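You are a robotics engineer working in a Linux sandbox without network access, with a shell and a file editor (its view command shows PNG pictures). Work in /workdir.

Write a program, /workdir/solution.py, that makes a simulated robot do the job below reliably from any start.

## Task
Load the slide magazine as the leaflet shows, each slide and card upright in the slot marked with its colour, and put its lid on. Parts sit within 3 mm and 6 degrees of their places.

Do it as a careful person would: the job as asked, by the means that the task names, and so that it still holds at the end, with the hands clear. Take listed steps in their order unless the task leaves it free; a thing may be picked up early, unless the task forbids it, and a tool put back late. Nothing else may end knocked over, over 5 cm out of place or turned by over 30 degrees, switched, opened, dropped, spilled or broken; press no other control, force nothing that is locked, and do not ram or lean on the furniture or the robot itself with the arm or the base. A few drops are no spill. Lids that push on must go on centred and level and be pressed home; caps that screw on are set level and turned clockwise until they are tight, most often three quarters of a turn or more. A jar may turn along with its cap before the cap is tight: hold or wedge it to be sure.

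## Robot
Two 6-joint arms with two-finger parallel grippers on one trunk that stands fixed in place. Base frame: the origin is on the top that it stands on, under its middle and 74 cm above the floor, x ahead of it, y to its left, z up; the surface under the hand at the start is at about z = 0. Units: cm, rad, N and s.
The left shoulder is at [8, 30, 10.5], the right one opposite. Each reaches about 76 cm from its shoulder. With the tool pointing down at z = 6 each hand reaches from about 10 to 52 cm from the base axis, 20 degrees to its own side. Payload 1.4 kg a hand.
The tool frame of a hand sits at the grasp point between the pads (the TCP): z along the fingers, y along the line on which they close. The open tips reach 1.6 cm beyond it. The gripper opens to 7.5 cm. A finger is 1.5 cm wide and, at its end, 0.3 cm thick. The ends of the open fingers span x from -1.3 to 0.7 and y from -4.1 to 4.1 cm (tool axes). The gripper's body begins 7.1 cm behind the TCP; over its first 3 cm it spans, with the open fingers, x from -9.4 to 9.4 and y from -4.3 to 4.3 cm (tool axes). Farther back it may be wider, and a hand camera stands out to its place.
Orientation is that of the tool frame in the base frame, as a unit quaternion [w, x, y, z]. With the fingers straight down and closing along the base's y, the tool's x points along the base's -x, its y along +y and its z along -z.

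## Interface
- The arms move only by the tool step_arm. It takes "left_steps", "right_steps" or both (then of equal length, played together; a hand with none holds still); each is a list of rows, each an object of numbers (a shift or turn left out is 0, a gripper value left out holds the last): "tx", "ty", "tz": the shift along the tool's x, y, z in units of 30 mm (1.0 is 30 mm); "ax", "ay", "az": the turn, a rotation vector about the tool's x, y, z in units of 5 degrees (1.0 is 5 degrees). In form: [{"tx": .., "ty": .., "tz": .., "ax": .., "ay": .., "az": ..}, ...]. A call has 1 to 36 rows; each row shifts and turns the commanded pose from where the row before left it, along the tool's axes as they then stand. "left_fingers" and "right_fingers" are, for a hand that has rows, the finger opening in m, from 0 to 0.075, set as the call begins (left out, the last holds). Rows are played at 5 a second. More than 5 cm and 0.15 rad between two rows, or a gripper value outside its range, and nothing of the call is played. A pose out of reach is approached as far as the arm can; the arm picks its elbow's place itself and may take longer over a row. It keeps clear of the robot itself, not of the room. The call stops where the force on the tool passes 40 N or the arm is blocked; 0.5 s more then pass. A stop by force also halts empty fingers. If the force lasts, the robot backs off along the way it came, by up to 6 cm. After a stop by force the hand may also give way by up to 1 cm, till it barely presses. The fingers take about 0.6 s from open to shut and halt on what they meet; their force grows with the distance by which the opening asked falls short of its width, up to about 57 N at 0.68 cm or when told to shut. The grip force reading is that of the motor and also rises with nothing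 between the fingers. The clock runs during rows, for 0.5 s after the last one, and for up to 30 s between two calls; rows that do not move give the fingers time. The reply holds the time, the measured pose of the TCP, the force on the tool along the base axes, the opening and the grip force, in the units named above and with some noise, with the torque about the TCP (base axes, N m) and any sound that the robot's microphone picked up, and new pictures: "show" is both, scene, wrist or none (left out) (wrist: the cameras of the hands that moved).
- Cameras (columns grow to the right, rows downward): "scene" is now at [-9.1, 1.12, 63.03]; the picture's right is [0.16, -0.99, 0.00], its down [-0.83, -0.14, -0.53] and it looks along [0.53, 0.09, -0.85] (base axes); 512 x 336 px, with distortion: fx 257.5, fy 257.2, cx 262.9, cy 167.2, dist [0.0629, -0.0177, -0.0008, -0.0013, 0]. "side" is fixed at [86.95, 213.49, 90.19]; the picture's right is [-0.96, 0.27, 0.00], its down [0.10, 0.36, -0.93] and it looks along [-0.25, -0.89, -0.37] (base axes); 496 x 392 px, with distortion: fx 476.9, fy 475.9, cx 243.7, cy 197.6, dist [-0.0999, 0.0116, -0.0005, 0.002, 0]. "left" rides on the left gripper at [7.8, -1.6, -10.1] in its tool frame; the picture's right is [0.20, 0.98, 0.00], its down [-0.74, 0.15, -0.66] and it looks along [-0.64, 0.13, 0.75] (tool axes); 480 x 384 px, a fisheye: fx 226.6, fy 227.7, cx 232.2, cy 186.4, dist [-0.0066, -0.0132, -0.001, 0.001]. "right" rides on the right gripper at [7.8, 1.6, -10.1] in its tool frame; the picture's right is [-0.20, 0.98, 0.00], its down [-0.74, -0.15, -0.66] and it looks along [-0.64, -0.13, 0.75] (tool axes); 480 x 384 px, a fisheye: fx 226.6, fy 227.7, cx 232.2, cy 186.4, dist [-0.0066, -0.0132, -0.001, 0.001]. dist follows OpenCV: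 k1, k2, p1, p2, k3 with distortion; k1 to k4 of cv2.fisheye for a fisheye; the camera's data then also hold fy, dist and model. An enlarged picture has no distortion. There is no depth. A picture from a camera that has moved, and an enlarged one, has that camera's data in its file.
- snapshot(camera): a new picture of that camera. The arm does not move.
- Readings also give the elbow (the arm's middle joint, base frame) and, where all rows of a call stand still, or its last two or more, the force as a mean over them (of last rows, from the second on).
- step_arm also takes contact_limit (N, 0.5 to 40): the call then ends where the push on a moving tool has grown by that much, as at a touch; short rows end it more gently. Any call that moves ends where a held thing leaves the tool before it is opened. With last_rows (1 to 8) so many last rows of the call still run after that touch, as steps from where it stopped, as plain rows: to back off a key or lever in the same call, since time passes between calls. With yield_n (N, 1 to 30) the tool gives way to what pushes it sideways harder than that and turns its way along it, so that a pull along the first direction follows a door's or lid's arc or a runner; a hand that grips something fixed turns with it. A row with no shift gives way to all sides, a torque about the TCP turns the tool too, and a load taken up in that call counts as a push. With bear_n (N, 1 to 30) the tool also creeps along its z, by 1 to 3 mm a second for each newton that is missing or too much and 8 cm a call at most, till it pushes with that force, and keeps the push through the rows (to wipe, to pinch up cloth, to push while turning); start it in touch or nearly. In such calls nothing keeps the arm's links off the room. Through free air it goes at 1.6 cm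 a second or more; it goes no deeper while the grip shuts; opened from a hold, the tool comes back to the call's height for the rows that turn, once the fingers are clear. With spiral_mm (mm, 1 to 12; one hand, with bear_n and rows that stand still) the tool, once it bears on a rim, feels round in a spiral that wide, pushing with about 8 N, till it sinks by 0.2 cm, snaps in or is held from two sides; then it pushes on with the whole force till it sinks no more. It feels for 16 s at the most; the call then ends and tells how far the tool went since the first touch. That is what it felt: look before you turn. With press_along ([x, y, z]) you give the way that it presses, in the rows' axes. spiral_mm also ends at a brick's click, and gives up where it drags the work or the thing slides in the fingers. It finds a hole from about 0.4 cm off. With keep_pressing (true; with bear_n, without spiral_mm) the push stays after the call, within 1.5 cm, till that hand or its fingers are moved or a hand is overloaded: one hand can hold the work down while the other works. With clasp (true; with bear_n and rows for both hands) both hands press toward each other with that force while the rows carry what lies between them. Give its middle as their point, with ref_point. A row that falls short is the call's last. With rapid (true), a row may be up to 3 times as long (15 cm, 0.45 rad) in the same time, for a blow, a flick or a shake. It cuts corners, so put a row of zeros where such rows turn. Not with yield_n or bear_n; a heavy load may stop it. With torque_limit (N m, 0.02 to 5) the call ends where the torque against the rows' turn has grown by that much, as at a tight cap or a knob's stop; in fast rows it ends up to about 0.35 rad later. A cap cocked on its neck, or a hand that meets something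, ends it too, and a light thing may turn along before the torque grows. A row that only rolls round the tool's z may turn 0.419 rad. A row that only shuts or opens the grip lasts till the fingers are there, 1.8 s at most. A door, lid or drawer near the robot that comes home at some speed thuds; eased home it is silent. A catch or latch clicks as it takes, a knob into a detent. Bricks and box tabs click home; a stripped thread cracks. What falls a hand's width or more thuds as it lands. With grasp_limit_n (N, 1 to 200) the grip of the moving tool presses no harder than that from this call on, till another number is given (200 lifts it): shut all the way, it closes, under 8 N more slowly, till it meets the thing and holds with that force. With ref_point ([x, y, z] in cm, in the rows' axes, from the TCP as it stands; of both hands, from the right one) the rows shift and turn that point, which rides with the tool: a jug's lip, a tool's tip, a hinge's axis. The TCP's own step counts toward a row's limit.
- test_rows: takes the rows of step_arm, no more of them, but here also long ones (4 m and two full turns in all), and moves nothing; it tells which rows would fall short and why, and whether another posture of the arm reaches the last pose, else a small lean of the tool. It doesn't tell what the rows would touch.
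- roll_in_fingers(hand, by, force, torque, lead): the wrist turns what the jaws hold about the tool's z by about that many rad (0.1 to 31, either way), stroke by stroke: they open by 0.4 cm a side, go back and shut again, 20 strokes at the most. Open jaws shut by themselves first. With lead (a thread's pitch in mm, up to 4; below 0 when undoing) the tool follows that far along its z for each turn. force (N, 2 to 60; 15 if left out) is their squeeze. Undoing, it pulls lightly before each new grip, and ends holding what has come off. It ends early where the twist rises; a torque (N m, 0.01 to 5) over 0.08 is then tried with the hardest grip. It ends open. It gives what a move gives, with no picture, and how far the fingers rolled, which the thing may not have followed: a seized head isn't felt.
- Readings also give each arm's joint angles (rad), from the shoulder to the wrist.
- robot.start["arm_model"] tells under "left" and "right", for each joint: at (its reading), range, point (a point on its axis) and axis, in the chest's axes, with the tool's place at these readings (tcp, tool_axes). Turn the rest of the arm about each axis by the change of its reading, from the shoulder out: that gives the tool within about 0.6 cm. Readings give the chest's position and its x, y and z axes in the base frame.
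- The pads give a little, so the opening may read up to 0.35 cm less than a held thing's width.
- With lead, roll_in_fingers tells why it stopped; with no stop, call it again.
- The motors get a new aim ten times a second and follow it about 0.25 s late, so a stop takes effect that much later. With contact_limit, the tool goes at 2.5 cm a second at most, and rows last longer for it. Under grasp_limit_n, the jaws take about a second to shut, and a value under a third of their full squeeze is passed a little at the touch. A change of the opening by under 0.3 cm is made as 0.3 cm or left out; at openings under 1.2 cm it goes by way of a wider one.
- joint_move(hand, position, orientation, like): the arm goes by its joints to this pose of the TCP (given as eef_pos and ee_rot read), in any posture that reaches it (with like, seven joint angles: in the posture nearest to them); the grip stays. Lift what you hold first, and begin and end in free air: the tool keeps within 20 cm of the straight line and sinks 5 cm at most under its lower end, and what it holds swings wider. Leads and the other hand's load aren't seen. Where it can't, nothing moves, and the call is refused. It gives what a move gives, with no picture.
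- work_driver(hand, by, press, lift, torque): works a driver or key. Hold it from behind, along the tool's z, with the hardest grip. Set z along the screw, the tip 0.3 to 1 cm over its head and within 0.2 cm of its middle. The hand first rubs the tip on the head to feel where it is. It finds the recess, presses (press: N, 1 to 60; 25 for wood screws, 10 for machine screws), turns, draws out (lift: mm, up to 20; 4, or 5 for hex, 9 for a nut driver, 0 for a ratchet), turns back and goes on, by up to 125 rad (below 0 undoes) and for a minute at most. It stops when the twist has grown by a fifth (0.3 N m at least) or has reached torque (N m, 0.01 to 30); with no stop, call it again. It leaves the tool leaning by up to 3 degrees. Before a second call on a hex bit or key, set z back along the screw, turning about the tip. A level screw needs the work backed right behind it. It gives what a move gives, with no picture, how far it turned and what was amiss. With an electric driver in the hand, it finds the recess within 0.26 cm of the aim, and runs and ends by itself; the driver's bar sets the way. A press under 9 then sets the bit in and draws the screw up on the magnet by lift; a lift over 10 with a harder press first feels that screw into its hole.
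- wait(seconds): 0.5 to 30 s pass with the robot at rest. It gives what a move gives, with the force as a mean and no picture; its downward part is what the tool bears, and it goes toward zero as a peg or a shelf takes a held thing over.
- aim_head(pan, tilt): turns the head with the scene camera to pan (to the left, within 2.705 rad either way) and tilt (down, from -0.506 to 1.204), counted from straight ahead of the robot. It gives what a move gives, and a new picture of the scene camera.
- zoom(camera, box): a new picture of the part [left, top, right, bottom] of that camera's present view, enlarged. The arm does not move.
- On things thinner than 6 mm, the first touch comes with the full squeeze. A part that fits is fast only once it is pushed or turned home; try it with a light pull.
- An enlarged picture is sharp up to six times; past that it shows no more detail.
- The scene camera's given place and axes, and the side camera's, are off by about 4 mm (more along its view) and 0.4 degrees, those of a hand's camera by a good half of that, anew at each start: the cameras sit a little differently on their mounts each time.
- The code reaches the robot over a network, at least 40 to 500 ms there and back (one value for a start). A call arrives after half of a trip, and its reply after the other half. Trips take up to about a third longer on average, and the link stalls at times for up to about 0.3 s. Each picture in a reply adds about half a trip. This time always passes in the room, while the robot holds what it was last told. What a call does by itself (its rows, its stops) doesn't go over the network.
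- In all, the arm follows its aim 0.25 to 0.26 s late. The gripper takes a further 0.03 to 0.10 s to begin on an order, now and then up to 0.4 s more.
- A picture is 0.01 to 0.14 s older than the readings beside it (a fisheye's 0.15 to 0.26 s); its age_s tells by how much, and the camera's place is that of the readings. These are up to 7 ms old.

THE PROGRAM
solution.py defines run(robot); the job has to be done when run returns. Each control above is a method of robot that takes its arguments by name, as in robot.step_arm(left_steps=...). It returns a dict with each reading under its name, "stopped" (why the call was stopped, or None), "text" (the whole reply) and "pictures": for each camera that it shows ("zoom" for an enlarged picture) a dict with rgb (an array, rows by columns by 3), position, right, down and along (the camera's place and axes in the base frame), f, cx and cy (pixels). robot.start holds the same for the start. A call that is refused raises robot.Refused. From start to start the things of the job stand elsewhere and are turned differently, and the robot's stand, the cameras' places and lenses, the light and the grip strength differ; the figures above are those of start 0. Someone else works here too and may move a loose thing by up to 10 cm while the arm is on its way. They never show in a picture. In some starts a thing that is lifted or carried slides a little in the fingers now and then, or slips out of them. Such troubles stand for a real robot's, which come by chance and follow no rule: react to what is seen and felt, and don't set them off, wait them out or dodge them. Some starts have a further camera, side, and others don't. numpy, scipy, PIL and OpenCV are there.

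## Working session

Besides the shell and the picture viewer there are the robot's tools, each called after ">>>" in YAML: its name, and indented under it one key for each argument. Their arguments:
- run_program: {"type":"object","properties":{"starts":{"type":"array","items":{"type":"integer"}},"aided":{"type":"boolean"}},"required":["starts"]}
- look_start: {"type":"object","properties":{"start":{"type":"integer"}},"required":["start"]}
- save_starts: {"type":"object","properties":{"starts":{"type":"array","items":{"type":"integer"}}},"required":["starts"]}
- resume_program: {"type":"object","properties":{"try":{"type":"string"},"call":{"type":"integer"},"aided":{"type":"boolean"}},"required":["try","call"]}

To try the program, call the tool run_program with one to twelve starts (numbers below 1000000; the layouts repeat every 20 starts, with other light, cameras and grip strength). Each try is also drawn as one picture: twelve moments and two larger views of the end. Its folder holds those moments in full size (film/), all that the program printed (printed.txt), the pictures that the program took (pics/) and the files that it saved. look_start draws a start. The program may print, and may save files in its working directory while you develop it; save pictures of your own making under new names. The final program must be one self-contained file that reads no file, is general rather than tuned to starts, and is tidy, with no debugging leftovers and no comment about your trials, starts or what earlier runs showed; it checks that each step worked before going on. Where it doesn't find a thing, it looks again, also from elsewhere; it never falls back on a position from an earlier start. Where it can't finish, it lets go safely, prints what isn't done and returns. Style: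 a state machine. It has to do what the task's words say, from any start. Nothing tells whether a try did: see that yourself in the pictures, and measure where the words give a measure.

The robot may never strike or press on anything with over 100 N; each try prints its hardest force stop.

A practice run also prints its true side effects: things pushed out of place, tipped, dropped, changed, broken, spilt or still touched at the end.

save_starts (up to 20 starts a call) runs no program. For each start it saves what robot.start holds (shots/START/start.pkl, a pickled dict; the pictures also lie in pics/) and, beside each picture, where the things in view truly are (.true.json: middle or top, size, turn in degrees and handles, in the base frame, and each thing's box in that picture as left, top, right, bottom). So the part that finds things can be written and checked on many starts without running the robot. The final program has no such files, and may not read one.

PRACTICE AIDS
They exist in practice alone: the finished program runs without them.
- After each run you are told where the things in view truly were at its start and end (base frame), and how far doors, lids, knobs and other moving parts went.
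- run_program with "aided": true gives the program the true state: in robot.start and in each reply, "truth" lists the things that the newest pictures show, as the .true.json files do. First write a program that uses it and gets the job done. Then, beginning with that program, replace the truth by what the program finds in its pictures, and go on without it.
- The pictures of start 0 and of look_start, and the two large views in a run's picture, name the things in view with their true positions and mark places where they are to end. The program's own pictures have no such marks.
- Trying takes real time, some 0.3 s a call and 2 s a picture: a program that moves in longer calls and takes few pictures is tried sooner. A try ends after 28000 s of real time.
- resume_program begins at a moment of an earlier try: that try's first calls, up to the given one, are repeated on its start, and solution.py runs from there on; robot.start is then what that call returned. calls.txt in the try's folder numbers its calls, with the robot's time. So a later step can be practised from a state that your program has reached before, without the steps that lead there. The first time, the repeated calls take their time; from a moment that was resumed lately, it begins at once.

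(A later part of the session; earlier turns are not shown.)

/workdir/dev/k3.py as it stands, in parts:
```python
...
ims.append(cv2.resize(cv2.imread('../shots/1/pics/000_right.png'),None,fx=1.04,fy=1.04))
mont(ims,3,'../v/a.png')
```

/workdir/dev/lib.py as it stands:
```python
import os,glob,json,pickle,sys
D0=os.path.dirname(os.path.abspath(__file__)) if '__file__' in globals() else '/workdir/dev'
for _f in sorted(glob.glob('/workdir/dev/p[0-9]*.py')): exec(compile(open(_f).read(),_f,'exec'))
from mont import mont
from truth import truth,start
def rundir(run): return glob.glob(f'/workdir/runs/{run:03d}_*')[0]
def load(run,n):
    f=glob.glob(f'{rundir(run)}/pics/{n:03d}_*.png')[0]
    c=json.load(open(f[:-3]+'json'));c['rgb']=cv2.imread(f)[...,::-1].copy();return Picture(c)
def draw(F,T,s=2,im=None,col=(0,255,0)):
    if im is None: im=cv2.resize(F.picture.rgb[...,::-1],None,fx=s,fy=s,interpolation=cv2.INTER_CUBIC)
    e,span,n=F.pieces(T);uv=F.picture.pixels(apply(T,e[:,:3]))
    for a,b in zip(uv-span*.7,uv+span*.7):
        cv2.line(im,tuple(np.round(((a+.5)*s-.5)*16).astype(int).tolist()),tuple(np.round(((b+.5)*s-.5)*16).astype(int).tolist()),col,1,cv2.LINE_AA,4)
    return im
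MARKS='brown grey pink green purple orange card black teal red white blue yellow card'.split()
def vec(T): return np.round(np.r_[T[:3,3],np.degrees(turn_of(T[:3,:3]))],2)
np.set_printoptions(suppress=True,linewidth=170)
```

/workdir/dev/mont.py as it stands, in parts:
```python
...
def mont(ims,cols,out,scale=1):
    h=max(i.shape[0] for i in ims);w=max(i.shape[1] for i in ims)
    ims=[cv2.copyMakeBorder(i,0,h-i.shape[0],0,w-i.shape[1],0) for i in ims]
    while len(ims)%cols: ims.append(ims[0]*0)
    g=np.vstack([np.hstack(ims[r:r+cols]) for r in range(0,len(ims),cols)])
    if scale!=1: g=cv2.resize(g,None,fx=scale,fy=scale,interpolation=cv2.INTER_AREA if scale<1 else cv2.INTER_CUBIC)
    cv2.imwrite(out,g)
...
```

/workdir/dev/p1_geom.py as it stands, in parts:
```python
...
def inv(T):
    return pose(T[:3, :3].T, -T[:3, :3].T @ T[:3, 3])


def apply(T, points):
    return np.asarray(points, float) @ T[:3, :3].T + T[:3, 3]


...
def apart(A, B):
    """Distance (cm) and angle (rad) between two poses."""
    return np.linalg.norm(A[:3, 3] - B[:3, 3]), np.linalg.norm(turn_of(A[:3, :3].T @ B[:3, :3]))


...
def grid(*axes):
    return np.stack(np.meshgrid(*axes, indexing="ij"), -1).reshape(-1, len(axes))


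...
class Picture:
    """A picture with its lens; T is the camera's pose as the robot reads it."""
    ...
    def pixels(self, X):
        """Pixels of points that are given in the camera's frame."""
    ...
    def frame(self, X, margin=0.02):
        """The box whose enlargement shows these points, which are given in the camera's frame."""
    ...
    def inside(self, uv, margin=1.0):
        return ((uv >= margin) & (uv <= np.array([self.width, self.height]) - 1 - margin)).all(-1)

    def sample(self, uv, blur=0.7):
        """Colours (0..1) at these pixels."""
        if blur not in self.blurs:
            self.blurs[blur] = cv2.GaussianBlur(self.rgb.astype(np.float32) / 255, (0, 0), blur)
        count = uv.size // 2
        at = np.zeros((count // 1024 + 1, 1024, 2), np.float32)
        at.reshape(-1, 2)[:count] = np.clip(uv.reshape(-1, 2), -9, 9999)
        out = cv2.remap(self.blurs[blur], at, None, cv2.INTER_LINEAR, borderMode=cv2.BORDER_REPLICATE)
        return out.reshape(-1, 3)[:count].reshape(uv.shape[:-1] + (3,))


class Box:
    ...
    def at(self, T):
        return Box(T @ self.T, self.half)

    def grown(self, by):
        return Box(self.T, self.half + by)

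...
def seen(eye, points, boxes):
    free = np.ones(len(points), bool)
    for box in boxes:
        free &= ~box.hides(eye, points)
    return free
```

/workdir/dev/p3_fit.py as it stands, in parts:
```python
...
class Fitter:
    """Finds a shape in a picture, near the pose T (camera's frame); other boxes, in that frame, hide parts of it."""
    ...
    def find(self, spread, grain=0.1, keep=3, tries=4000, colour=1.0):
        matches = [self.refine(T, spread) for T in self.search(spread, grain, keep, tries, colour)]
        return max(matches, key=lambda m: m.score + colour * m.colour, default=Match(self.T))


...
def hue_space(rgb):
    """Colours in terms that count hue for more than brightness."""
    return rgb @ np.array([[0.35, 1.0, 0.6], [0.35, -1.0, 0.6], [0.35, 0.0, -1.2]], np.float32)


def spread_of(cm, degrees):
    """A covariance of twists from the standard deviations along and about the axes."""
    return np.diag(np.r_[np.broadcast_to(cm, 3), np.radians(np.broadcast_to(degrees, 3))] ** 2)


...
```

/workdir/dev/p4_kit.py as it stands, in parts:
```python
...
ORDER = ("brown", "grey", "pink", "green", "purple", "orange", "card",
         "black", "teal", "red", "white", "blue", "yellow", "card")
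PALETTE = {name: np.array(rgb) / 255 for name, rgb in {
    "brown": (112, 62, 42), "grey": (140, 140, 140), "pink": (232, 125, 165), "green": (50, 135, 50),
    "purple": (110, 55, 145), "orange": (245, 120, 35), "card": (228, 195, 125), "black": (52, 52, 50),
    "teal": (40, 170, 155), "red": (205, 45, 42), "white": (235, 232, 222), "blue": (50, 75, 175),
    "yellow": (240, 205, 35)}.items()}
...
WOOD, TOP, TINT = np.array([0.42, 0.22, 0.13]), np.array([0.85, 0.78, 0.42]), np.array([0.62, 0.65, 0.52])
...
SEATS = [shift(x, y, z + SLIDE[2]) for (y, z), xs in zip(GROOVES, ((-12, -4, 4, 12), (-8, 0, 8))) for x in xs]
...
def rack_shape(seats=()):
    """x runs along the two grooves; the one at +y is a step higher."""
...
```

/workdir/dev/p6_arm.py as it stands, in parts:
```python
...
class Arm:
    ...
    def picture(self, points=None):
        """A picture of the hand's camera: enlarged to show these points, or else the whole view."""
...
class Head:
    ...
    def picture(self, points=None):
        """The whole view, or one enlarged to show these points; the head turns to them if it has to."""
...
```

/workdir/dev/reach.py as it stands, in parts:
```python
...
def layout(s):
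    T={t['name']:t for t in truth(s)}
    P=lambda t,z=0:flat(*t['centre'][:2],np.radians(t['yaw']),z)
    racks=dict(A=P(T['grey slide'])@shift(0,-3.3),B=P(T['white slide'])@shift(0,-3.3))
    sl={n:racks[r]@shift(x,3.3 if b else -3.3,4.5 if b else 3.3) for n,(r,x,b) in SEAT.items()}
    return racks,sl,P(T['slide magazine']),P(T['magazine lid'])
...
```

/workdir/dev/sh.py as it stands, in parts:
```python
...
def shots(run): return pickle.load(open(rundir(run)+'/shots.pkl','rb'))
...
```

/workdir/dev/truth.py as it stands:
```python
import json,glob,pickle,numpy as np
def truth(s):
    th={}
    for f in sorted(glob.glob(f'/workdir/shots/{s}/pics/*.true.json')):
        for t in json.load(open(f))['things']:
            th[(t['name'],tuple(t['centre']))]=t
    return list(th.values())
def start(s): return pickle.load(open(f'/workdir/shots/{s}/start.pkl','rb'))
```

>>> run_program:
  starts: [2,4,9,13,17]
  aided: true

```text
start 2: the program ran to its end; ended at 29 s after 16 calls; force stops 0; side effects: none; picture: runs/012_start2/film.png
truly, at the start (base frame, cm): slide magazine middle [23.0, 29.5, 1.9], turned -85.0 degrees; index card middle [9.4, -3.5, 3.8], turned -116.0 degrees; yellow slide middle [16.3, 11.0, 3.3], turned -116.0 degrees; blue slide middle [12.9, 3.8, 3.3], turned -116.0 degrees; white slide middle [20.5, 4.5, 4.5], turned -116.0 degrees; red slide middle [26.4, 59.6, 4.5], turned -118.0 degrees; teal slide middle [24.0, 11.7, 4.5], turned -116.0 degrees; black slide middle [19.8, 18.2, 3.3], turned -116.0 degrees; index card middle [18.7, 59.2, 3.8], turned -118.0 degrees; orange slide middle [22.4, 66.3, 3.3], turned -118.0 degrees; purple slide middle [17.1, -2.7, 4.5], turned -116.0 degrees; green slide middle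 [15.0, 52.1, 3.3], turned -118.0 degrees; pink slide middle [18.9, 45.5, 4.5], turned -118.0 degrees; grey slide middle [22.7, 52.6, 4.5], turned -118.0 degrees; brown slide middle [11.2, 45.0, 3.3], turned -118.0 degrees; magazine lid middle [38.9, 4.7, 3.6], turned -130.0 degrees
truly, at the end (base frame, cm): slide magazine middle [23.0, 29.5, 1.9], turned -85.0 degrees; index card middle [9.4, -3.5, 3.8], turned -116.0 degrees; yellow slide middle [16.3, 11.0, 3.3], turned -116.0 degrees; blue slide middle [12.9, 3.8, 3.3], turned -116.0 degrees; white slide middle [20.5, 4.5, 4.5], turned -116.0 degrees; red slide middle [26.4, 59.6, 4.5], turned -118.0 degrees; teal slide middle [24.0, 11.7, 4.5], turned -116.0 degrees; black slide middle [19.8, 18.2, 3.3], turned -116.0 degrees; index card middle [18.7, 59.2, 3.8], turned -118.0 degrees; orange slide middle [22.4, 66.3, 3.3], turned -118.0 degrees; purple slide middle [17.1, -2.7, 4.5], turned -116.0 degrees; green slide middle [15.0, 52.1, 3.3], turned -118.0 degrees; pink slide middle [18.9, 45.5, 4.5], turned -118.0 degrees; grey slide middle [22.7, 52.6, 4.5], turned -118.0 degrees; brown slide middle [11.2, 45.0, 3.3], turned -118.0 degrees; magazine lid middle [38.9, 4.7, 3.6], turned -130.0 degrees
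  seek leaflet [43. 33.] [(0.83, 0.85), (0.38, 0.0)]
  seek mag [23. 30.] [(0.87, 0.98), (0.65, 0.35)]
  seek rack [15.  2.] [(0.54, 0.66), (0.78, 0.84)]
  seek rack2 [20. 54.] [(0.32, 0.68), (0.67, 0.6)]
  seek lid [39.  4.] [(0.69, 0.97), (0.69, 0.97)]

start 4: the program ran to its end; ended at 31 s after 16 calls; force stops 0; side effects: none; picture: runs/012_start4/film.png
truly, at the start (base frame, cm): slide magazine middle [30.3, -26.6, 1.9], turned -37.0 degrees; index card middle [55.5, -55.8, 3.8], turned -35.0 degrees; yellow slide middle [42.4, -46.5, 3.3], turned -35.0 degrees; blue slide middle [49.0, -51.2, 3.3], turned -35.0 degrees; white slide middle [49.5, -43.5, 4.5], turned -35.0 degrees; red slide middle [13.8, 7.4, 4.5], turned -38.0 degrees; teal slide middle [43.0, -38.8, 4.5], turned -35.0 degrees; black slide middle [35.9, -41.9, 3.3], turned -35.0 degrees; index card middle [12.9, -0.3, 3.8], turned -38.0 degrees; orange slide middle [6.6, 4.6, 3.3], turned -38.0 degrees; purple slide middle [56.0, -48.1, 4.5], turned -35.0 degrees; green slide middle [19.3, -5.2, 3.3], turned -38.0 degrees; pink slide middle [26.5, -2.4, 4.5], turned -38.0 degrees; grey slide middle [20.1, 2.5, 4.5], turned -38.0 degrees; brown slide middle [25.6, -10.1, 3.3], turned -38.0 degrees; magazine lid middle [62.9, -34.3, 3.6], turned 98.0 degrees
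truly, at the end (base frame, cm): slide magazine middle [30.3, -26.6, 1.9], turned -37.0 degrees; index card middle [55.5, -55.8, 3.8], turned -35.0 degrees; yellow slide middle [42.4, -46.5, 3.3], turned -35.0 degrees; blue slide middle [49.0, -51.2, 3.3], turned -35.0 degrees; white slide middle [49.5, -43.5, 4.5], turned -35.0 degrees; red slide middle [13.8, 7.4, 4.5], turned -38.0 degrees; teal slide middle [43.0, -38.8, 4.5], turned -35.0 degrees; black slide middle [35.9, -41.9, 3.3], turned -35.0 degrees; index card middle [12.9, -0.3, 3.8], turned -38.0 degrees; orange slide middle [6.6, 4.6, 3.3], turned -38.0 degrees; purple slide middle [56.0, -48.1, 4.5], turned -35.0 degrees; green slide middle [19.3, -5.2, 3.3], turned -38.0 degrees; pink slide middle [26.5, -2.4, 4.5], turned -38.0 degrees; grey slide middle [20.1, 2.5, 4.5], turned -38.0 degrees; brown slide middle [25.6, -10.1, 3.3], turned -38.0 degrees; magazine lid middle [62.9, -34.3, 3.6], turned 98.0 degrees
  seek leaflet [ 45. -10.] [(0.83, 0.76), (0.3, -0.19)]
  seek mag [ 31. -27.] [(0.88, 0.96), (0.62, 0.31)]
  seek rack [18.  0.] [(0.66, 0.7), (0.34, 0.66)]
  seek rack2 [ 47. -45.] [(0.73, 0.69), (0.6, 0.7)]
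  seek lid [ 63. -34.] [(0.64, 0.98), (0.65, 0.98)]

start 9: the program ran to its end; ended at 26 s after 10 calls; force stops 0; side effects: none; picture: runs/012_start9/film.png
truly, at the start (base frame, cm): slide magazine middle [42.5, -14.6, 1.9], turned -53.0 degrees; index card middle [66.2, -44.3, 3.8], turned -49.0 degrees; yellow slide middle [55.7, -32.2, 3.3], turned -49.0 degrees; blue slide middle [61.0, -38.2, 3.3], turned -49.0 degrees; white slide middle [63.3, -30.9, 4.5], turned -49.0 degrees; red slide middle [16.3, 6.8, 4.5], turned -32.0 degrees; teal slide middle [58.1, -24.8, 4.5], turned -49.0 degrees; black slide middle [50.5, -26.1, 3.3], turned -49.0 degrees; index card middle [16.3, -0.9, 3.8], turned -32.0 degrees; orange slide middle [9.5, 3.3, 3.3], turned -32.0 degrees; purple slide middle [68.6, -36.9, 4.5], turned -49.0 degrees; green slide middle [23.1, -5.1, 3.3], turned -32.0 degrees; pink slide middle [30.0, -1.6, 4.5], turned -32.0 degrees; grey slide middle [23.2, 2.6, 4.5], turned -32.0 degrees; brown slide middle [29.9, -9.3, 3.3], turned -32.0 degrees; magazine lid middle [44.7, -38.8, 3.6], turned -141.0 degrees
truly, at the end (base frame, cm): slide magazine middle [42.5, -14.6, 1.9], turned -53.0 degrees; index card middle [66.2, -44.3, 3.8], turned -49.0 degrees; yellow slide middle [55.7, -32.2, 3.3], turned -49.0 degrees; blue slide middle [61.0, -38.2, 3.3], turned -49.0 degrees; white slide middle [63.3, -30.9, 4.5], turned -49.0 degrees; red slide middle [16.3, 6.8, 4.5], turned -32.0 degrees; teal slide middle [58.1, -24.8, 4.5], turned -49.0 degrees; black slide middle [50.5, -26.1, 3.3], turned -49.0 degrees; index card middle [16.3, -0.9, 3.8], turned -32.0 degrees; orange slide middle [9.5, 3.3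, 3.3], turned -32.0 degrees; purple slide middle [68.6, -36.9, 4.5], turned -49.0 degrees; green slide middle [23.1, -5.1, 3.3], turned -32.0 degrees; pink slide middle [30.0, -1.6, 4.5], turned -32.0 degrees; grey slide middle [23.2, 2.6, 4.5], turned -32.0 degrees; brown slide middle [29.9, -9.3, 3.3], turned -32.0 degrees; magazine lid middle [44.7, -38.8, 3.6], turned -141.0 degrees
  seek leaflet [54. -6.] [(0.83, 0.76), (0.53, -0.2)]
  seek mag [ 43. -14.] [(0.89, 0.97), (0.65, 0.33)]
  seek rack [ 61. -32.] [(0.69, 0.87), (0.46, 0.58)]
  seek rack2 [22.  0.] [(0.43, 0.66), (0.67, 0.83)]
  seek lid [ 45. -38.] [(0.77, 0.98), (0.77, 0.98)]

start 13: the program ran to its end; ended at 28 s after 16 calls; force stops 0; side effects: none; picture: runs/012_start13/film.png
truly, at the start (base frame, cm): slide magazine middle [13.7, -5.4, 1.9], turned 178.0 degrees; index card middle [25.8, -40.4, 3.8], turned -89.0 degrees; yellow slide middle [25.4, -24.4, 3.3], turned -89.0 degrees; blue slide middle [25.6, -32.4, 3.3], turned -89.0 degrees; white slide middle [32.1, -28.3, 4.5], turned -89.0 degrees; red slide middle [37.0, 25.8, 4.5], turned -111.0 degrees; teal slide middle [31.9, -20.3, 4.5], turned -89.0 degrees; black slide middle [25.2, -16.4, 3.3], turned -89.0 degrees; index card middle [29.4, 24.5, 3.8], turned -111.0 degrees; orange slide middle [32.3, 31.9, 3.3], turned -111.0 degrees; purple slide middle [32.3, -36.3, 4.5], turned -89.0 degrees; green slide middle [26.5, 17.0, 3.3], turned -111.0 degrees; pink slide middle [31.2, 10.9, 4.5], turned -111.0 degrees; grey slide middle [34.1, 18.3, 4.5], turned -111.0 degrees; brown slide middle [23.6, 9.5, 3.3], turned -111.0 degrees; magazine lid middle [49.8, -41.4, 3.6], turned -84.0 degrees
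truly, at the end (base frame, cm): slide magazine middle [13.7, -5.4, 1.9], turned 178.0 degrees; index card middle [25.8, -40.4, 3.8], turned -89.0 degrees; yellow slide middle [25.4, -24.4, 3.3], turned -89.0 degrees; blue slide middle [25.6, -32.4, 3.3], turned -89.0 degrees; white slide middle [32.1, -28.3, 4.5], turned -89.0 degrees; red slide middle [37.0, 25.8, 4.5], turned -111.0 degrees; teal slide middle [31.9, -20.3, 4.5], turned -89.0 degrees; black slide middle [25.2, -16.4, 3.3], turned -89.0 degrees; index card middle [29.4, 24.5, 3.8], turned -111.0 degrees; orange slide middle [32.3, 31.9, 3.3], turned -111.0 degrees; purple slide middle [32.3, -36.3, 4.5], turned -89.0 degrees; green slide middle [26.5, 17.0, 3.3], turned -111.0 degrees; pink slide middle [31.2, 10.9, 4.5], turned -111.0 degrees; grey slide middle [34.1, 18.3, 4.5], turned -111.0 degrees; brown slide middle [23.6, 9.5, 3.3], turned -111.0 degrees; magazine lid middle [49.8, -41.4, 3.6], turned -84.0 degrees
  seek leaflet [ 48. -10.] [(0.81, 0.82), (0.76, 0.0)]
  seek mag [14. -5.] [(0.86, 0.96), (0.61, 0.33)]
  seek rack [ 29. -28.] [(0.74, 0.93), (0.41, 0.77)]
  seek rack2 [31. 20.] [(0.74, 0.94), (0.31, 0.71)]
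  seek lid [ 50. -41.] [(0.62, 0.99), (0.62, 0.99)]

start 17: the program ran to its end; ended at 28 s after 10 calls; force stops 0; side effects: none; picture: runs/012_start17/film.png
truly, at the start (base frame, cm): slide magazine middle [20.0, -20.9, 1.9], turned -138.0 degrees; index card middle [61.3, -46.8, 3.8], turned -16.0 degrees; yellow slide middle [45.9, -42.4, 3.3], turned -16.0 degrees; blue slide middle [53.6, -44.6, 3.3], turned -16.0 degrees; white slide middle [51.6, -37.2, 4.5], turned -16.0 degrees; red slide middle [20.7, 3.5, 4.5], turned -31.0 degrees; teal slide middle [43.9, -35.0, 4.5], turned -16.0 degrees; black slide middle [38.3, -40.2, 3.3], turned -16.0 degrees; index card middle [20.8, -4.2, 3.8], turned -31.0 degrees; orange slide middle [13.9, -0.2, 3.3], turned -31.0 degrees; purple slide middle [59.3, -39.4, 4.5], turned -16.0 degrees; green slide middle [27.7, -8.3, 3.3], turned -31.0 degrees; pink slide middle [34.5, -4.7, 4.5], turned -31.0 degrees; grey slide middle [27.6, -0.6, 4.5], turned -31.0 degrees; brown slide middle [34.6, -12.4, 3.3], turned -31.0 degrees; magazine lid middle [74.1, -30.0, 3.6], turned 86.0 degrees
truly, at the end (base frame, cm): slide magazine middle [20.0, -20.9, 1.9], turned -138.0 degrees; index card middle [61.3, -46.8, 3.8], turned -16.0 degrees; yellow slide middle [45.9, -42.4, 3.3], turned -16.0 degrees; blue slide middle [53.6, -44.6, 3.3], turned -16.0 degrees; white slide middle [51.6, -37.2, 4.5], turned -16.0 degrees; red slide middle [20.7, 3.5, 4.5], turned -31.0 degrees; teal slide middle [43.9, -35.0, 4.5], turned -16.0 degrees; black slide middle [38.3, -40.2, 3.3], turned -16.0 degrees; index card middle [20.8, -4.2, 3.8], turned -31.0 degrees; orange slide middle [13.9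, -0.2, 3.3], turned -31.0 degrees; purple slide middle [59.3, -39.4, 4.5], turned -16.0 degrees; green slide middle [27.7, -8.3, 3.3], turned -31.0 degrees; pink slide middle [34.5, -4.7, 4.5], turned -31.0 degrees; grey slide middle [27.6, -0.6, 4.5], turned -31.0 degrees; brown slide middle [34.6, -12.4, 3.3], turned -31.0 degrees; magazine lid middle [74.1, -30.0, 3.6], turned 86.0 degrees
  seek leaflet [ 54. -10.] [(0.82, 0.75), (0.18, 0.0)]
  seek mag [ 20. -21.] [(0.8, 0.95), (0.58, 0.33)]
  seek rack [26. -3.] [(0.63, 0.87), (0.37, 0.69)]
  seek rack2 [ 51. -40.] [(0.66, 0.75), (0.31, 0.79)]
  seek lid [ 75. -30.] [(0.65, 0.98), (0.64, 0.98)]
```

```bash
cd /workdir/dev; cat >> p4_kit.py <<'E'


def colour_misfits(picture, T, hiding):
    """How unlike each colour of the palette the frame of a slide is, whose pose T is in the camera's frame."""
    face = 0.15 * np.sign(inv(T)[1, 3])
    rim = np.vstack([grid([-2.2, -1.9, -1.6, 1.6, 1.9, 2.2], [0], [2.5]),
                     grid(np.linspace(-2.2, 2.2, 9), [face], [2.1]), grid([-2.2, 2.2], [face], [-0.5, 0.3, 1.1])])
    top = np.arange(len(rim)) < 6
    X = apply(T, rim)
    good = seen(np.zeros(3), X, hiding) & picture.inside(picture.pixels(X))
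    good &= top | (abs(inv(T)[1, 3]) > 0.15 * np.linalg.norm(T[:3, 3]))
    if good.sum() < 3:
        return np.zeros(len(PALETTE))
    got = picture.sample(picture.pixels(X[good]), 0.5)[:, None, None]
    gains = np.exp(np.linspace(-0.7, 0.4, 12))[:, None]
    want = np.minimum(gains[..., None] * np.array(list(PALETTE.values())) * picture.cast(), 1)
    usual = np.where(top[good], 0.0, -0.15)[:, None, None]
    misfit = np.linalg.norm(hue_space(got - want), axis=-1) + 0.3 * np.abs(np.log(gains) - usual)
    return np.median(misfit.min(1), axis=0)
E
python3 - <<'E'
s=open('p1_geom.py').read()
s=s.replace('''    def sample(self''','''    def cast(self):
        """The light's colour and strength, going by the yellow table top."""
        rgb = self.rgb[::6, ::6].reshape(-1, 3) / 255
        top = (rgb[:, 1] > 0.75 * rgb[:, 0]) & (rgb[:, 2] < 0.8 * rgb[:, 1]) & (rgb[:, 1] > 0.4)
        return np.median(rgb[top], axis=0) / TOP if top.sum() > 50 else np.ones(3)

    def sample(self''')
open('p1_geom.py','w').write(s)
E
cat > k6.py <<'E'
from calib import *
from reach import layout
def pic(d): p=Picture.__new__(Picture);p.__dict__.update(d);return p
names=list(PALETTE);ims=[];allc={}
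for s in (2,4,9,13,17):
    S=pickle.load(open(f'../runs/012_start{s}/shots.pkl','rb'));racks,sl,mag,lid=layout(s);C=[];tr=[]
    for k in('rack','rack2'):
        T,p,eye_=S[k];p=pic(p);shape=rack_shape(SEATS);m=Fitter(p,shape,inv(eye_)@T).find(spread_of(.5,1));ims.append(p.rgb[...,::-1])
        for i,seat in enumerate(SEATS):
            hid=[b.at(m.T).grown(-.02) for j,b in enumerate(shape.boxes) if j!=6+i]
            C.append(colour_misfits(p,m.T@seat,hid));n=min(sl,key=lambda n:apart(sl[n],T@seat)[0]);tr.append(n[:4] if 'card' in n else n)
            allc.setdefault(tr[-1],[]).append(np.median(p.sample(p.pixels(apply(m.T@seat,grid([-2.2,-1.9,-1.6,1.6,1.9,2.2],[0],[2.5]))),.5),0)/p.cast())
    C=np.array(C);cols=[names.index(n) for n in ORDER];r,c=linear_sum_assignment(C[:,cols])
    print(s,'ok' if [ORDER[j] for j in c]==tr else 'BAD',' '.join(f"{t}:{C[i,names.index(t)]:.2f}/{min(C[i,j] for j in range(13) if names[j]!=t):.2f}" for i,t in enumerate(tr)))
for n,v in allc.items(): print(n,np.round(np.median(v,0)*255),np.round(np.std(v,0)*255),np.round(PALETTE[n]*255))
mont(ims,4,'../v/a.png',.85)
E
python3 k6.py
```

```text
2 ok black:0.11/0.18 yellow:0.10/0.38 blue:0.15/0.26 card:0.10/0.32 teal:0.08/0.40 white:0.14/0.30 purple:0.09/0.32 orange:0.12/0.37 card:0.09/0.49 green:0.07/0.43 brown:0.18/0.28 red:0.06/0.32 grey:0.14/0.23 pink:0.14/0.35
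4 ok orange:0.10/0.20 card:0.07/0.30 green:0.14/0.19 brown:0.09/0.18 red:0.06/0.24 grey:0.11/0.18 pink:0.13/0.28 black:0.07/0.24 yellow:0.06/0.35 blue:0.14/0.26 card:0.08/0.38 teal:0.16/0.33 white:0.13/0.29 purple:0.20/0.22
9 ok black:0.13/0.19 yellow:0.10/0.34 blue:0.19/0.28 card:0.11/0.36 teal:0.17/0.33 white:0.19/0.27 purple:0.18/0.28 orange:0.06/0.31 card:0.06/0.38 green:0.13/0.34 brown:0.08/0.27 red:0.08/0.28 grey:0.12/0.25 pink:0.17/0.30
13 ok black:0.08/0.20 yellow:0.10/0.35 blue:0.10/0.25 card:0.11/0.27 teal:0.07/0.36 white:0.13/0.24 purple:0.10/0.26 orange:0.07/0.35 card:0.10/0.31 green:0.07/0.35 brown:0.08/0.28 red:0.08/0.27 grey:0.10/0.21 pink:0.14/0.33
17 ok orange:0.05/0.27 card:0.05/0.33 green:0.10/0.25 brown:0.08/0.24 red:0.08/0.24 grey:0.11/0.19 pink:0.14/0.26 black:0.11/0.23 yellow:0.21/0.27 blue:0.27/0.19 card:0.20/0.17 teal:0.27/0.20 white:0.29/0.12 purple:0.25/0.19
black [47. 42. 32.] [3. 2. 3.] [52. 52. 50.]
yellow [246. 216.  50.] [7. 6. 8.] [240. 205.  35.]
blue [ 57.  75. 140.] [ 6.  3. 13.] [ 50.  75. 175.]
card [223. 195. 112.] [12. 14. 10.] [228. 195. 125.]
teal [ 53. 164. 138.] [6. 9. 9.] [ 40. 170. 155.]
white [242. 249. 214.] [9. 8. 8.] [235. 232. 222.]
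purple [105.  60. 107.] [ 9.  7. 12.] [110.  55. 145.]
orange [238. 124.  44.] [8. 6. 6.] [245. 120.  35.]
green [ 59. 128.  52.] [ 9. 20.  7.] [ 50. 135.  50.]
brown [105.  70.  34.] [19. 17. 15.] [112.  62.  42.]
red [192.  55.  36.] [5. 5. 6.] [205.  45.  42.]
grey [146. 144. 123.] [6. 5. 3.] [140. 140. 140.]
pink [229. 140. 150.] [11.  8. 11.] [232. 125. 165.]
```

```bash
cd /workdir/dev; ls; wc -l p*.py; cat p0_head.py p1_geom.py p2_kin.py
```

```text
c1.py
c2.py
c3.py
c4.py
c5.py
cal.pkl
cal2.pkl
calib.py
devlog.py
e1.py
e2.py
e3.py
e4.py
e5.py
e6.py
f1.py
k1.py
k2.py
k3.py
k4.py
k5.py
k6.py
kin0.py
lib.py
m1.py
m2.py
m3.py
m4.py
mT.pkl
magT.pkl
mock0.py
mont.py
old_p4.txt
out.pkl
p0_head.py
p1_geom.py
p2_kin.py
p3_fit.py
p4_kit.py
p5_belief.py
p6_arm.py
p7_cell.py
reach.py
reach2.py
sh.py
shots.pkl
t1.py
t2.py
truth.py
util.py
    6 p0_head.py
  194 p1_geom.py
  106 p2_kin.py
  237 p3_fit.py
  139 p4_kit.py
   68 p5_belief.py
  228 p6_arm.py
  117 p7_cell.py
 1095 total
import time

import cv2
import numpy as np
from scipy.optimize import least_squares, linear_sum_assignment
from scipy.spatial.transform import Rotation

# ---------------------------------------------------------------- poses and cameras

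UP = np.array([0.0, 0.0, 1.0])


def turn(vector):
    return Rotation.from_rotvec(vector).as_matrix()


def turn_of(R):
    return Rotation.from_matrix(R).as_rotvec()


def pose(R=np.eye(3), p=(0, 0, 0)):
    T = np.eye(4)
    T[:3, :3], T[:3, 3] = R, p
    return T


def shift(x=0.0, y=0.0, z=0.0):
    return pose(p=(x, y, z))


def flat(x, y, yaw, z=0.0):
    return pose(turn([0, 0, yaw]), (x, y, z))


def twist(v):
    return pose(turn(v[3:]), v[:3])


def untwist(T):
    return np.r_[T[:3, 3], turn_of(T[:3, :3])]


def inv(T):
    return pose(T[:3, :3].T, -T[:3, :3].T @ T[:3, 3])


def apply(T, points):
    return np.asarray(points, float) @ T[:3, :3].T + T[:3, 3]


def heading(T):
    return float(np.arctan2(T[1, 0] - T[0, 1], T[0, 0] + T[1, 1]))


def levelled(T, z=0.0):
    return flat(T[0, 3], T[1, 3], heading(T), z)


def apart(A, B):
    """Distance (cm) and angle (rad) between two poses."""
    return np.linalg.norm(A[:3, 3] - B[:3, 3]), np.linalg.norm(turn_of(A[:3, :3].T @ B[:3, :3]))


def between(A, B, share):
    return A @ twist(share * untwist(inv(A) @ B))


def wrap(angle, period=2 * np.pi):
    return (angle + period / 2) % period - period / 2


def grid(*axes):
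    return np.stack(np.meshgrid(*axes, indexing="ij"), -1).reshape(-1, len(axes))


HALF_TURN = flat(0, 0, np.pi)


class Picture:
    """A picture with its lens; T is the camera's pose as the robot reads it."""

    def __init__(self, data):
        self.rgb = np.asarray(data["rgb"])
        self.height, self.width = self.rgb.shape[:2]
        axes = np.c_[data["right"], data["down"], data["along"]]
        self.T = pose(Rotation.from_matrix(axes).as_matrix(), data["position"])
        self.f = np.array([data["f"], data.get("fy", data["f"])], float)
        self.c = np.array([data["cx"], data["cy"]], float)
        self.model, self.k = data.get("model"), data.get("dist")
        self.blurs = {}

    def pixels(self, X):
        """Pixels of points that are given in the camera's frame."""
        xy, z = X[..., :2], X[..., 2:]
        if self.model == "fisheye":
            r = np.maximum(np.linalg.norm(xy, axis=-1, keepdims=True), 1e-9)
            t = np.arctan2(r, z)
            xy = xy / r * t * (1 + sum(k * t ** (2 * i + 2) for i, k in enumerate(self.k)))
        else:
            xy = xy / np.maximum(z, 1e-3)
            if self.model == "radial":
                r2 = np.minimum((xy ** 2).sum(-1, keepdims=True), 2.5)
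                xy = xy * (1 + self.k[0] * r2 + self.k[1] * r2 ** 2)
        return xy * self.f + self.c

    def project(self, points):
        return self.pixels(apply(inv(self.T), points))

    def rays(self, uv):
        """Directions, in the camera's frame, through these pixels."""
        want = (np.asarray(uv, float) - self.c) / self.f
        xy = want.copy()
        for _ in range(8):
            r2 = (xy ** 2).sum(-1, keepdims=True)
            xy = want / (1 + self.k[0] * r2 + self.k[1] * r2 ** 2) if self.model else want
        if self.model == "fisheye":
            t = np.maximum(np.linalg.norm(xy, axis=-1, keepdims=True), 1e-9)
            return np.concatenate([xy / t * np.sin(t), np.cos(t)], -1)
        return np.concatenate([xy, np.ones_like(xy[..., :1])], -1)

    def on_level(self, uv, z):
        """Where the rays through these pixels meet the level z."""
        d = self.rays(uv) @ self.T[:3, :3].T
        return self.T[:3, 3] + d * ((z - self.T[2, 3]) / np.minimum(d[..., 2:], -1e-3))

    def frame(self, X, margin=0.02):
        """The box whose enlargement shows these points, which are given in the camera's frame."""
        slopes, size = np.clip(X[:, :2] / np.maximum(X[:, 2:], 1), -1.6, 1.6), [self.width, self.height] * 2
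        want = np.r_[slopes.min(0) - margin, slopes.max(0) + margin]
        aim = want.copy()
        for _ in range(8):
            x, y = (aim[:2] + aim[2:]) / 2
            sides = self.pixels(np.array([[aim[0], y, 1], [x, aim[1], 1], [aim[2], y, 1], [x, aim[3], 1]]))
            box = np.clip(sides[range(4), [0, 1, 0, 1]], [0, 0, 24, 24], np.subtract(size, [24, 24, 0, 0]))
            got = self.rays(grid(box[::2], box[1::2]))
            got = got[:, :2] / np.maximum(got[:, 2:], 0.2)
            aim += 0.6 * (want - np.r_[got.min(0), got.max(0)])
        box[2:] = np.maximum(box[2:], box[:2] + 24)
        return [int(v) for v in box.round()]

    def inside(self, uv, margin=1.0):
        return ((uv >= margin) & (uv <= np.array([self.width, self.height]) - 1 - margin)).all(-1)

    def cast(self):
        """The light's colour and strength, going by the yellow table top."""
        rgb = self.rgb[::6, ::6].reshape(-1, 3) / 255
        top = (rgb[:, 1] > 0.75 * rgb[:, 0]) & (rgb[:, 2] < 0.8 * rgb[:, 1]) & (rgb[:, 1] > 0.4)
        return np.median(rgb[top], axis=0) / TOP if top.sum() > 50 else np.ones(3)

    def sample(self, uv, blur=0.7):
        """Colours (0..1) at these pixels."""
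        if blur not in self.blurs:
            self.blurs[blur] = cv2.GaussianBlur(self.rgb.astype(np.float32) / 255, (0, 0), blur)
        count = uv.size // 2
        at = np.zeros((count // 1024 + 1, 1024, 2), np.float32)
        at.reshape(-1, 2)[:count] = np.clip(uv.reshape(-1, 2), -9, 9999)
        out = cv2.remap(self.blurs[blur], at, None, cv2.INTER_LINEAR, borderMode=cv2.BORDER_REPLICATE)
        return out.reshape(-1, 3)[:count].reshape(uv.shape[:-1] + (3,))


class Box:
    """A box about the origin of T, with half sizes."""

    def __init__(self, T, half):
        self.T, self.half = T, np.asarray(half, float)

    @classmethod
    def spanning(cls, low, high):
        low, high = np.array(low, float), np.array(high, float)
        return cls(shift(*(low + high) / 2), np.abs(high - low) / 2)

    def at(self, T):
        return Box(T @ self.T, self.half)

    def grown(self, by):
        return Box(self.T, self.half + by)

    def corners(self):
        return apply(self.T, grid([-1, 1], [-1, 1], [-1, 1]) * self.half)

    def distance(self, points):
        d = np.abs((points - self.T[:3, 3]) @ self.T[:3, :3]) - self.half
        return np.linalg.norm(np.maximum(d, 0), axis=-1) + np.minimum(d.max(-1), 0)

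    def hides(self, eye, points):
        """Whether the box lies between the eye and each point."""
        back = inv(self.T)
        a = apply(back, points)
        d = apply(back, eye) - a
        d = np.where(np.abs(d) < 1e-9, 1e-9, d)
        t0, t1 = (-self.half - a) / d, (self.half - a) / d
        enter, leave = np.minimum(t0, t1).max(-1), np.maximum(t0, t1).min(-1)
        return (leave > np.maximum(enter, 0) + 1e-4) & (enter < 1)


def seen(eye, points, boxes):
    free = np.ones(len(points), bool)
    for box in boxes:
        free &= ~box.hides(eye, points)
    return free

# ---------------------------------------------------------------- the arms' geometry

JOINTS = [0, 1, 3, 4, 5, 6]
TIP = 1.6


def about(axis, angle):
    """A stack of rotations about one coordinate axis."""
    R = np.zeros(np.shape(angle) + (3, 3))
    i, j = (axis + 1) % 3, (axis + 2) % 3
    R[..., axis, axis] = 1
    R[..., i, i] = R[..., j, j] = np.cos(angle)
    R[..., j, i] = np.sin(angle)
    R[..., i, j] = -R[..., j, i]
    return R


class Chain:
    """Closed-form kinematics of one arm, and the balls that stand for its bulk."""

    def __init__(self, start, hand):
        model = start["arm_model"][hand]
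        chest = np.array(start["chest position"], float)
        q, points = np.array(model["at"])[JOINTS], np.array(model["point"])[JOINTS] + chest
        self.limits = np.array(model["range"])[JOINTS]
        self.side = float(np.sign(model["axis"][0][2]))
        self.foot = np.array([points[0, 0], points[0, 1], 0.0])
        shoulder, elbow, wrist, bend = (points[1:5] - self.foot) @ about(2, self.side * q[0])
        self.shoulder = shoulder * [1, 0, 1]
        self.upper, self.fore = np.linalg.norm(elbow - shoulder), np.linalg.norm(wrist - elbow)
        self.kink = np.arctan2(*(wrist - elbow)[::2]) - q[1] - q[2]
        self.neck = (bend - wrist) @ about(1, q[1:4].sum())[:, 2]
        self.tool = np.zeros(3)
        T = self.forward(q)
        self.tool = (np.array(model["tcp"]) + chest - T[:3, 3]) @ T[:3, :3]
        camera = Picture(start["pictures"][hand]).T
        self.camera = inv(self.forward(q)) @ camera

    def frames(self, q):
        """Positions and axes of the upper arm, forearm, wrist and tool."""
        q = np.asarray(q, float)
        swing = about(2, self.side * q[..., 0])
        p1, R1 = self.foot + swing @ self.shoulder, swing @ about(1, q[..., 1])
        p2, R2 = p1 + self.upper * R1[..., 2], R1 @ about(1, q[..., 2] + self.kink)
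        p3, R3 = p2 + self.fore * R2[..., 2], R2 @ about(1, q[..., 3] - self.kink)
        R4 = R3 @ about(0, self.side * (q[..., 4] - np.pi / 2)) @ about(2, self.side * q[..., 5])
        return (p1, R1), (p2, R2), (p3, R3), (p3 + self.neck * R3[..., 2] + R4 @ self.tool, R4)

    def forward(self, q):
        p, R = self.frames(q)[3]
        T = np.zeros(p.shape[:-1] + (4, 4))
        T[..., :3, :3], T[..., :3, 3], T[..., 3, 3] = R, p, 1
        return T

    def jacobian(self, q):
        """Shift and turn of the TCP along the base axes, for each joint."""
        (p1, R1), (p2, _), (p3, R3), (p, R) = self.frames(q)
        bend = p3 + self.neck * R3[:, 2]
        axes = np.array([self.side * UP, R1[:, 1], R1[:, 1], R1[:, 1], self.side * R3[:, 0], self.side * R[:, 2]])
        return np.vstack([np.cross(axes, p - np.array([self.foot, p1, p2, p3, bend, bend])).T, axes.T])

    def inverse(self, T):
        """Joint angles for these poses, and the room (rad) to the nearest limit; below 0 is out of reach."""
        R = T[..., :3, :3]
        bend = T[..., :3, 3] - R @ self.tool - self.foot
        yaw = np.arctan2(bend[..., 1], bend[..., 0])
        local = about(2, -yaw) @ R
        pitch = np.arctan2(local[..., 0, 2], local[..., 2, 2]) % (2 * np.pi)
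        lean = -np.arcsin(np.clip(local[..., 1, 2], -1, 1))
        rest = about(0, -lean) @ about(1, -pitch) @ local
        out = np.hypot(bend[..., 0], bend[..., 1]) - self.neck * np.sin(pitch) - self.shoulder[0]
        up = bend[..., 2] - self.neck * np.cos(pitch) - self.shoulder[2]
        cos = (out ** 2 + up ** 2 - self.upper ** 2 - self.fore ** 2) / (2 * self.upper * self.fore)
        fold = np.arccos(np.clip(cos, -1, 1))
        lift = np.arctan2(out, up) - np.arctan2(self.fore * np.sin(fold), self.upper + self.fore * np.cos(fold))
        q = np.stack([self.side * yaw, lift, fold - self.kink, pitch - lift - fold + self.kink,
                      np.pi / 2 + self.side * lean, self.side * np.arctan2(rest[..., 1, 0], rest[..., 0, 0])], -1)
        return q, np.where(cos > 1, -0.3 - (cos - 1), self.room(q))

    def room(self, q):
        room = np.minimum(q - self.limits[:, 0], self.limits[:, 1] - q).min(-1)
        out = (self.shoulder[0] + self.upper * np.sin(q[..., 1]) + self.fore * np.sin(q[..., 1] + q[..., 2] + self.kink)
               + self.neck * np.sin(q[..., 1:4].sum(-1)))
        return np.minimum(np.minimum(room, q[..., 2] + self.kink - 0.3), (out - 6) / 25)

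    def hand_balls(self, opening):
        """Balls (x, y, z, radius) that fill the hand, in the tool frame."""
        balls = [(-4.45, 0, z, 3.1) for z in (-16.5, -14, -11.5)]
        balls += [(x, y, -8.7, 1.8) for x in (-7.6, -4.3, -0.8) for y in (-2.8, 0, 2.8)]
        lens = self.camera[:3, 3]
        balls += [(*lens, 2.2), (*(lens + [-3.5, 0, -0.8]), 1.0), (*(lens + [-6, 0, -1.3]), 1.0)]
        for z, back, radius in ((1.2, -0.3, 0.4), (0.3, -0.9, 0.45), (-0.8, -1.6, 0.55), (-2.2, -2.6, 0.75),
                                (-4.0, -4.2, 1.0), (-6.2, -8.2, 1.15)):
            for x in np.linspace(back, 0.1, 2 + int(-back / 2)):
                balls += [(x, s * (opening / 2 + radius - 0.2), z, radius) for s in (-1, 1)]
        return np.array(balls)

    def balls(self, q, hand):
        """Centres and radii of the whole arm's balls; those of the links come first."""
        links = ([(0, 0, z, 4.2) for z in (4, 9, 14, 19)] + [(0, 0, self.upper, 5.0)],
                 [(-4.5, 0, 4, 4.8), (-3.5, 0, 9, 4.0), (-2.3, 0, 14.5, 3.8), (-1, 0, 20, 3.8)],
                 [(0, 0, 0, 4.6), (-3.5, 0, 4, 3.4), (-3.5, 0, self.neck, 3.6), (0, 0, self.neck, 3.6)], hand)
        centres = [p[..., None, :] + np.asarray(b)[:, :3] @ np.swapaxes(R, -1, -2)
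                   for (p, R), b in zip(self.frames(q), links)]
        return np.concatenate(centres, -2), np.concatenate([np.asarray(b)[:, 3] for b in links])
```

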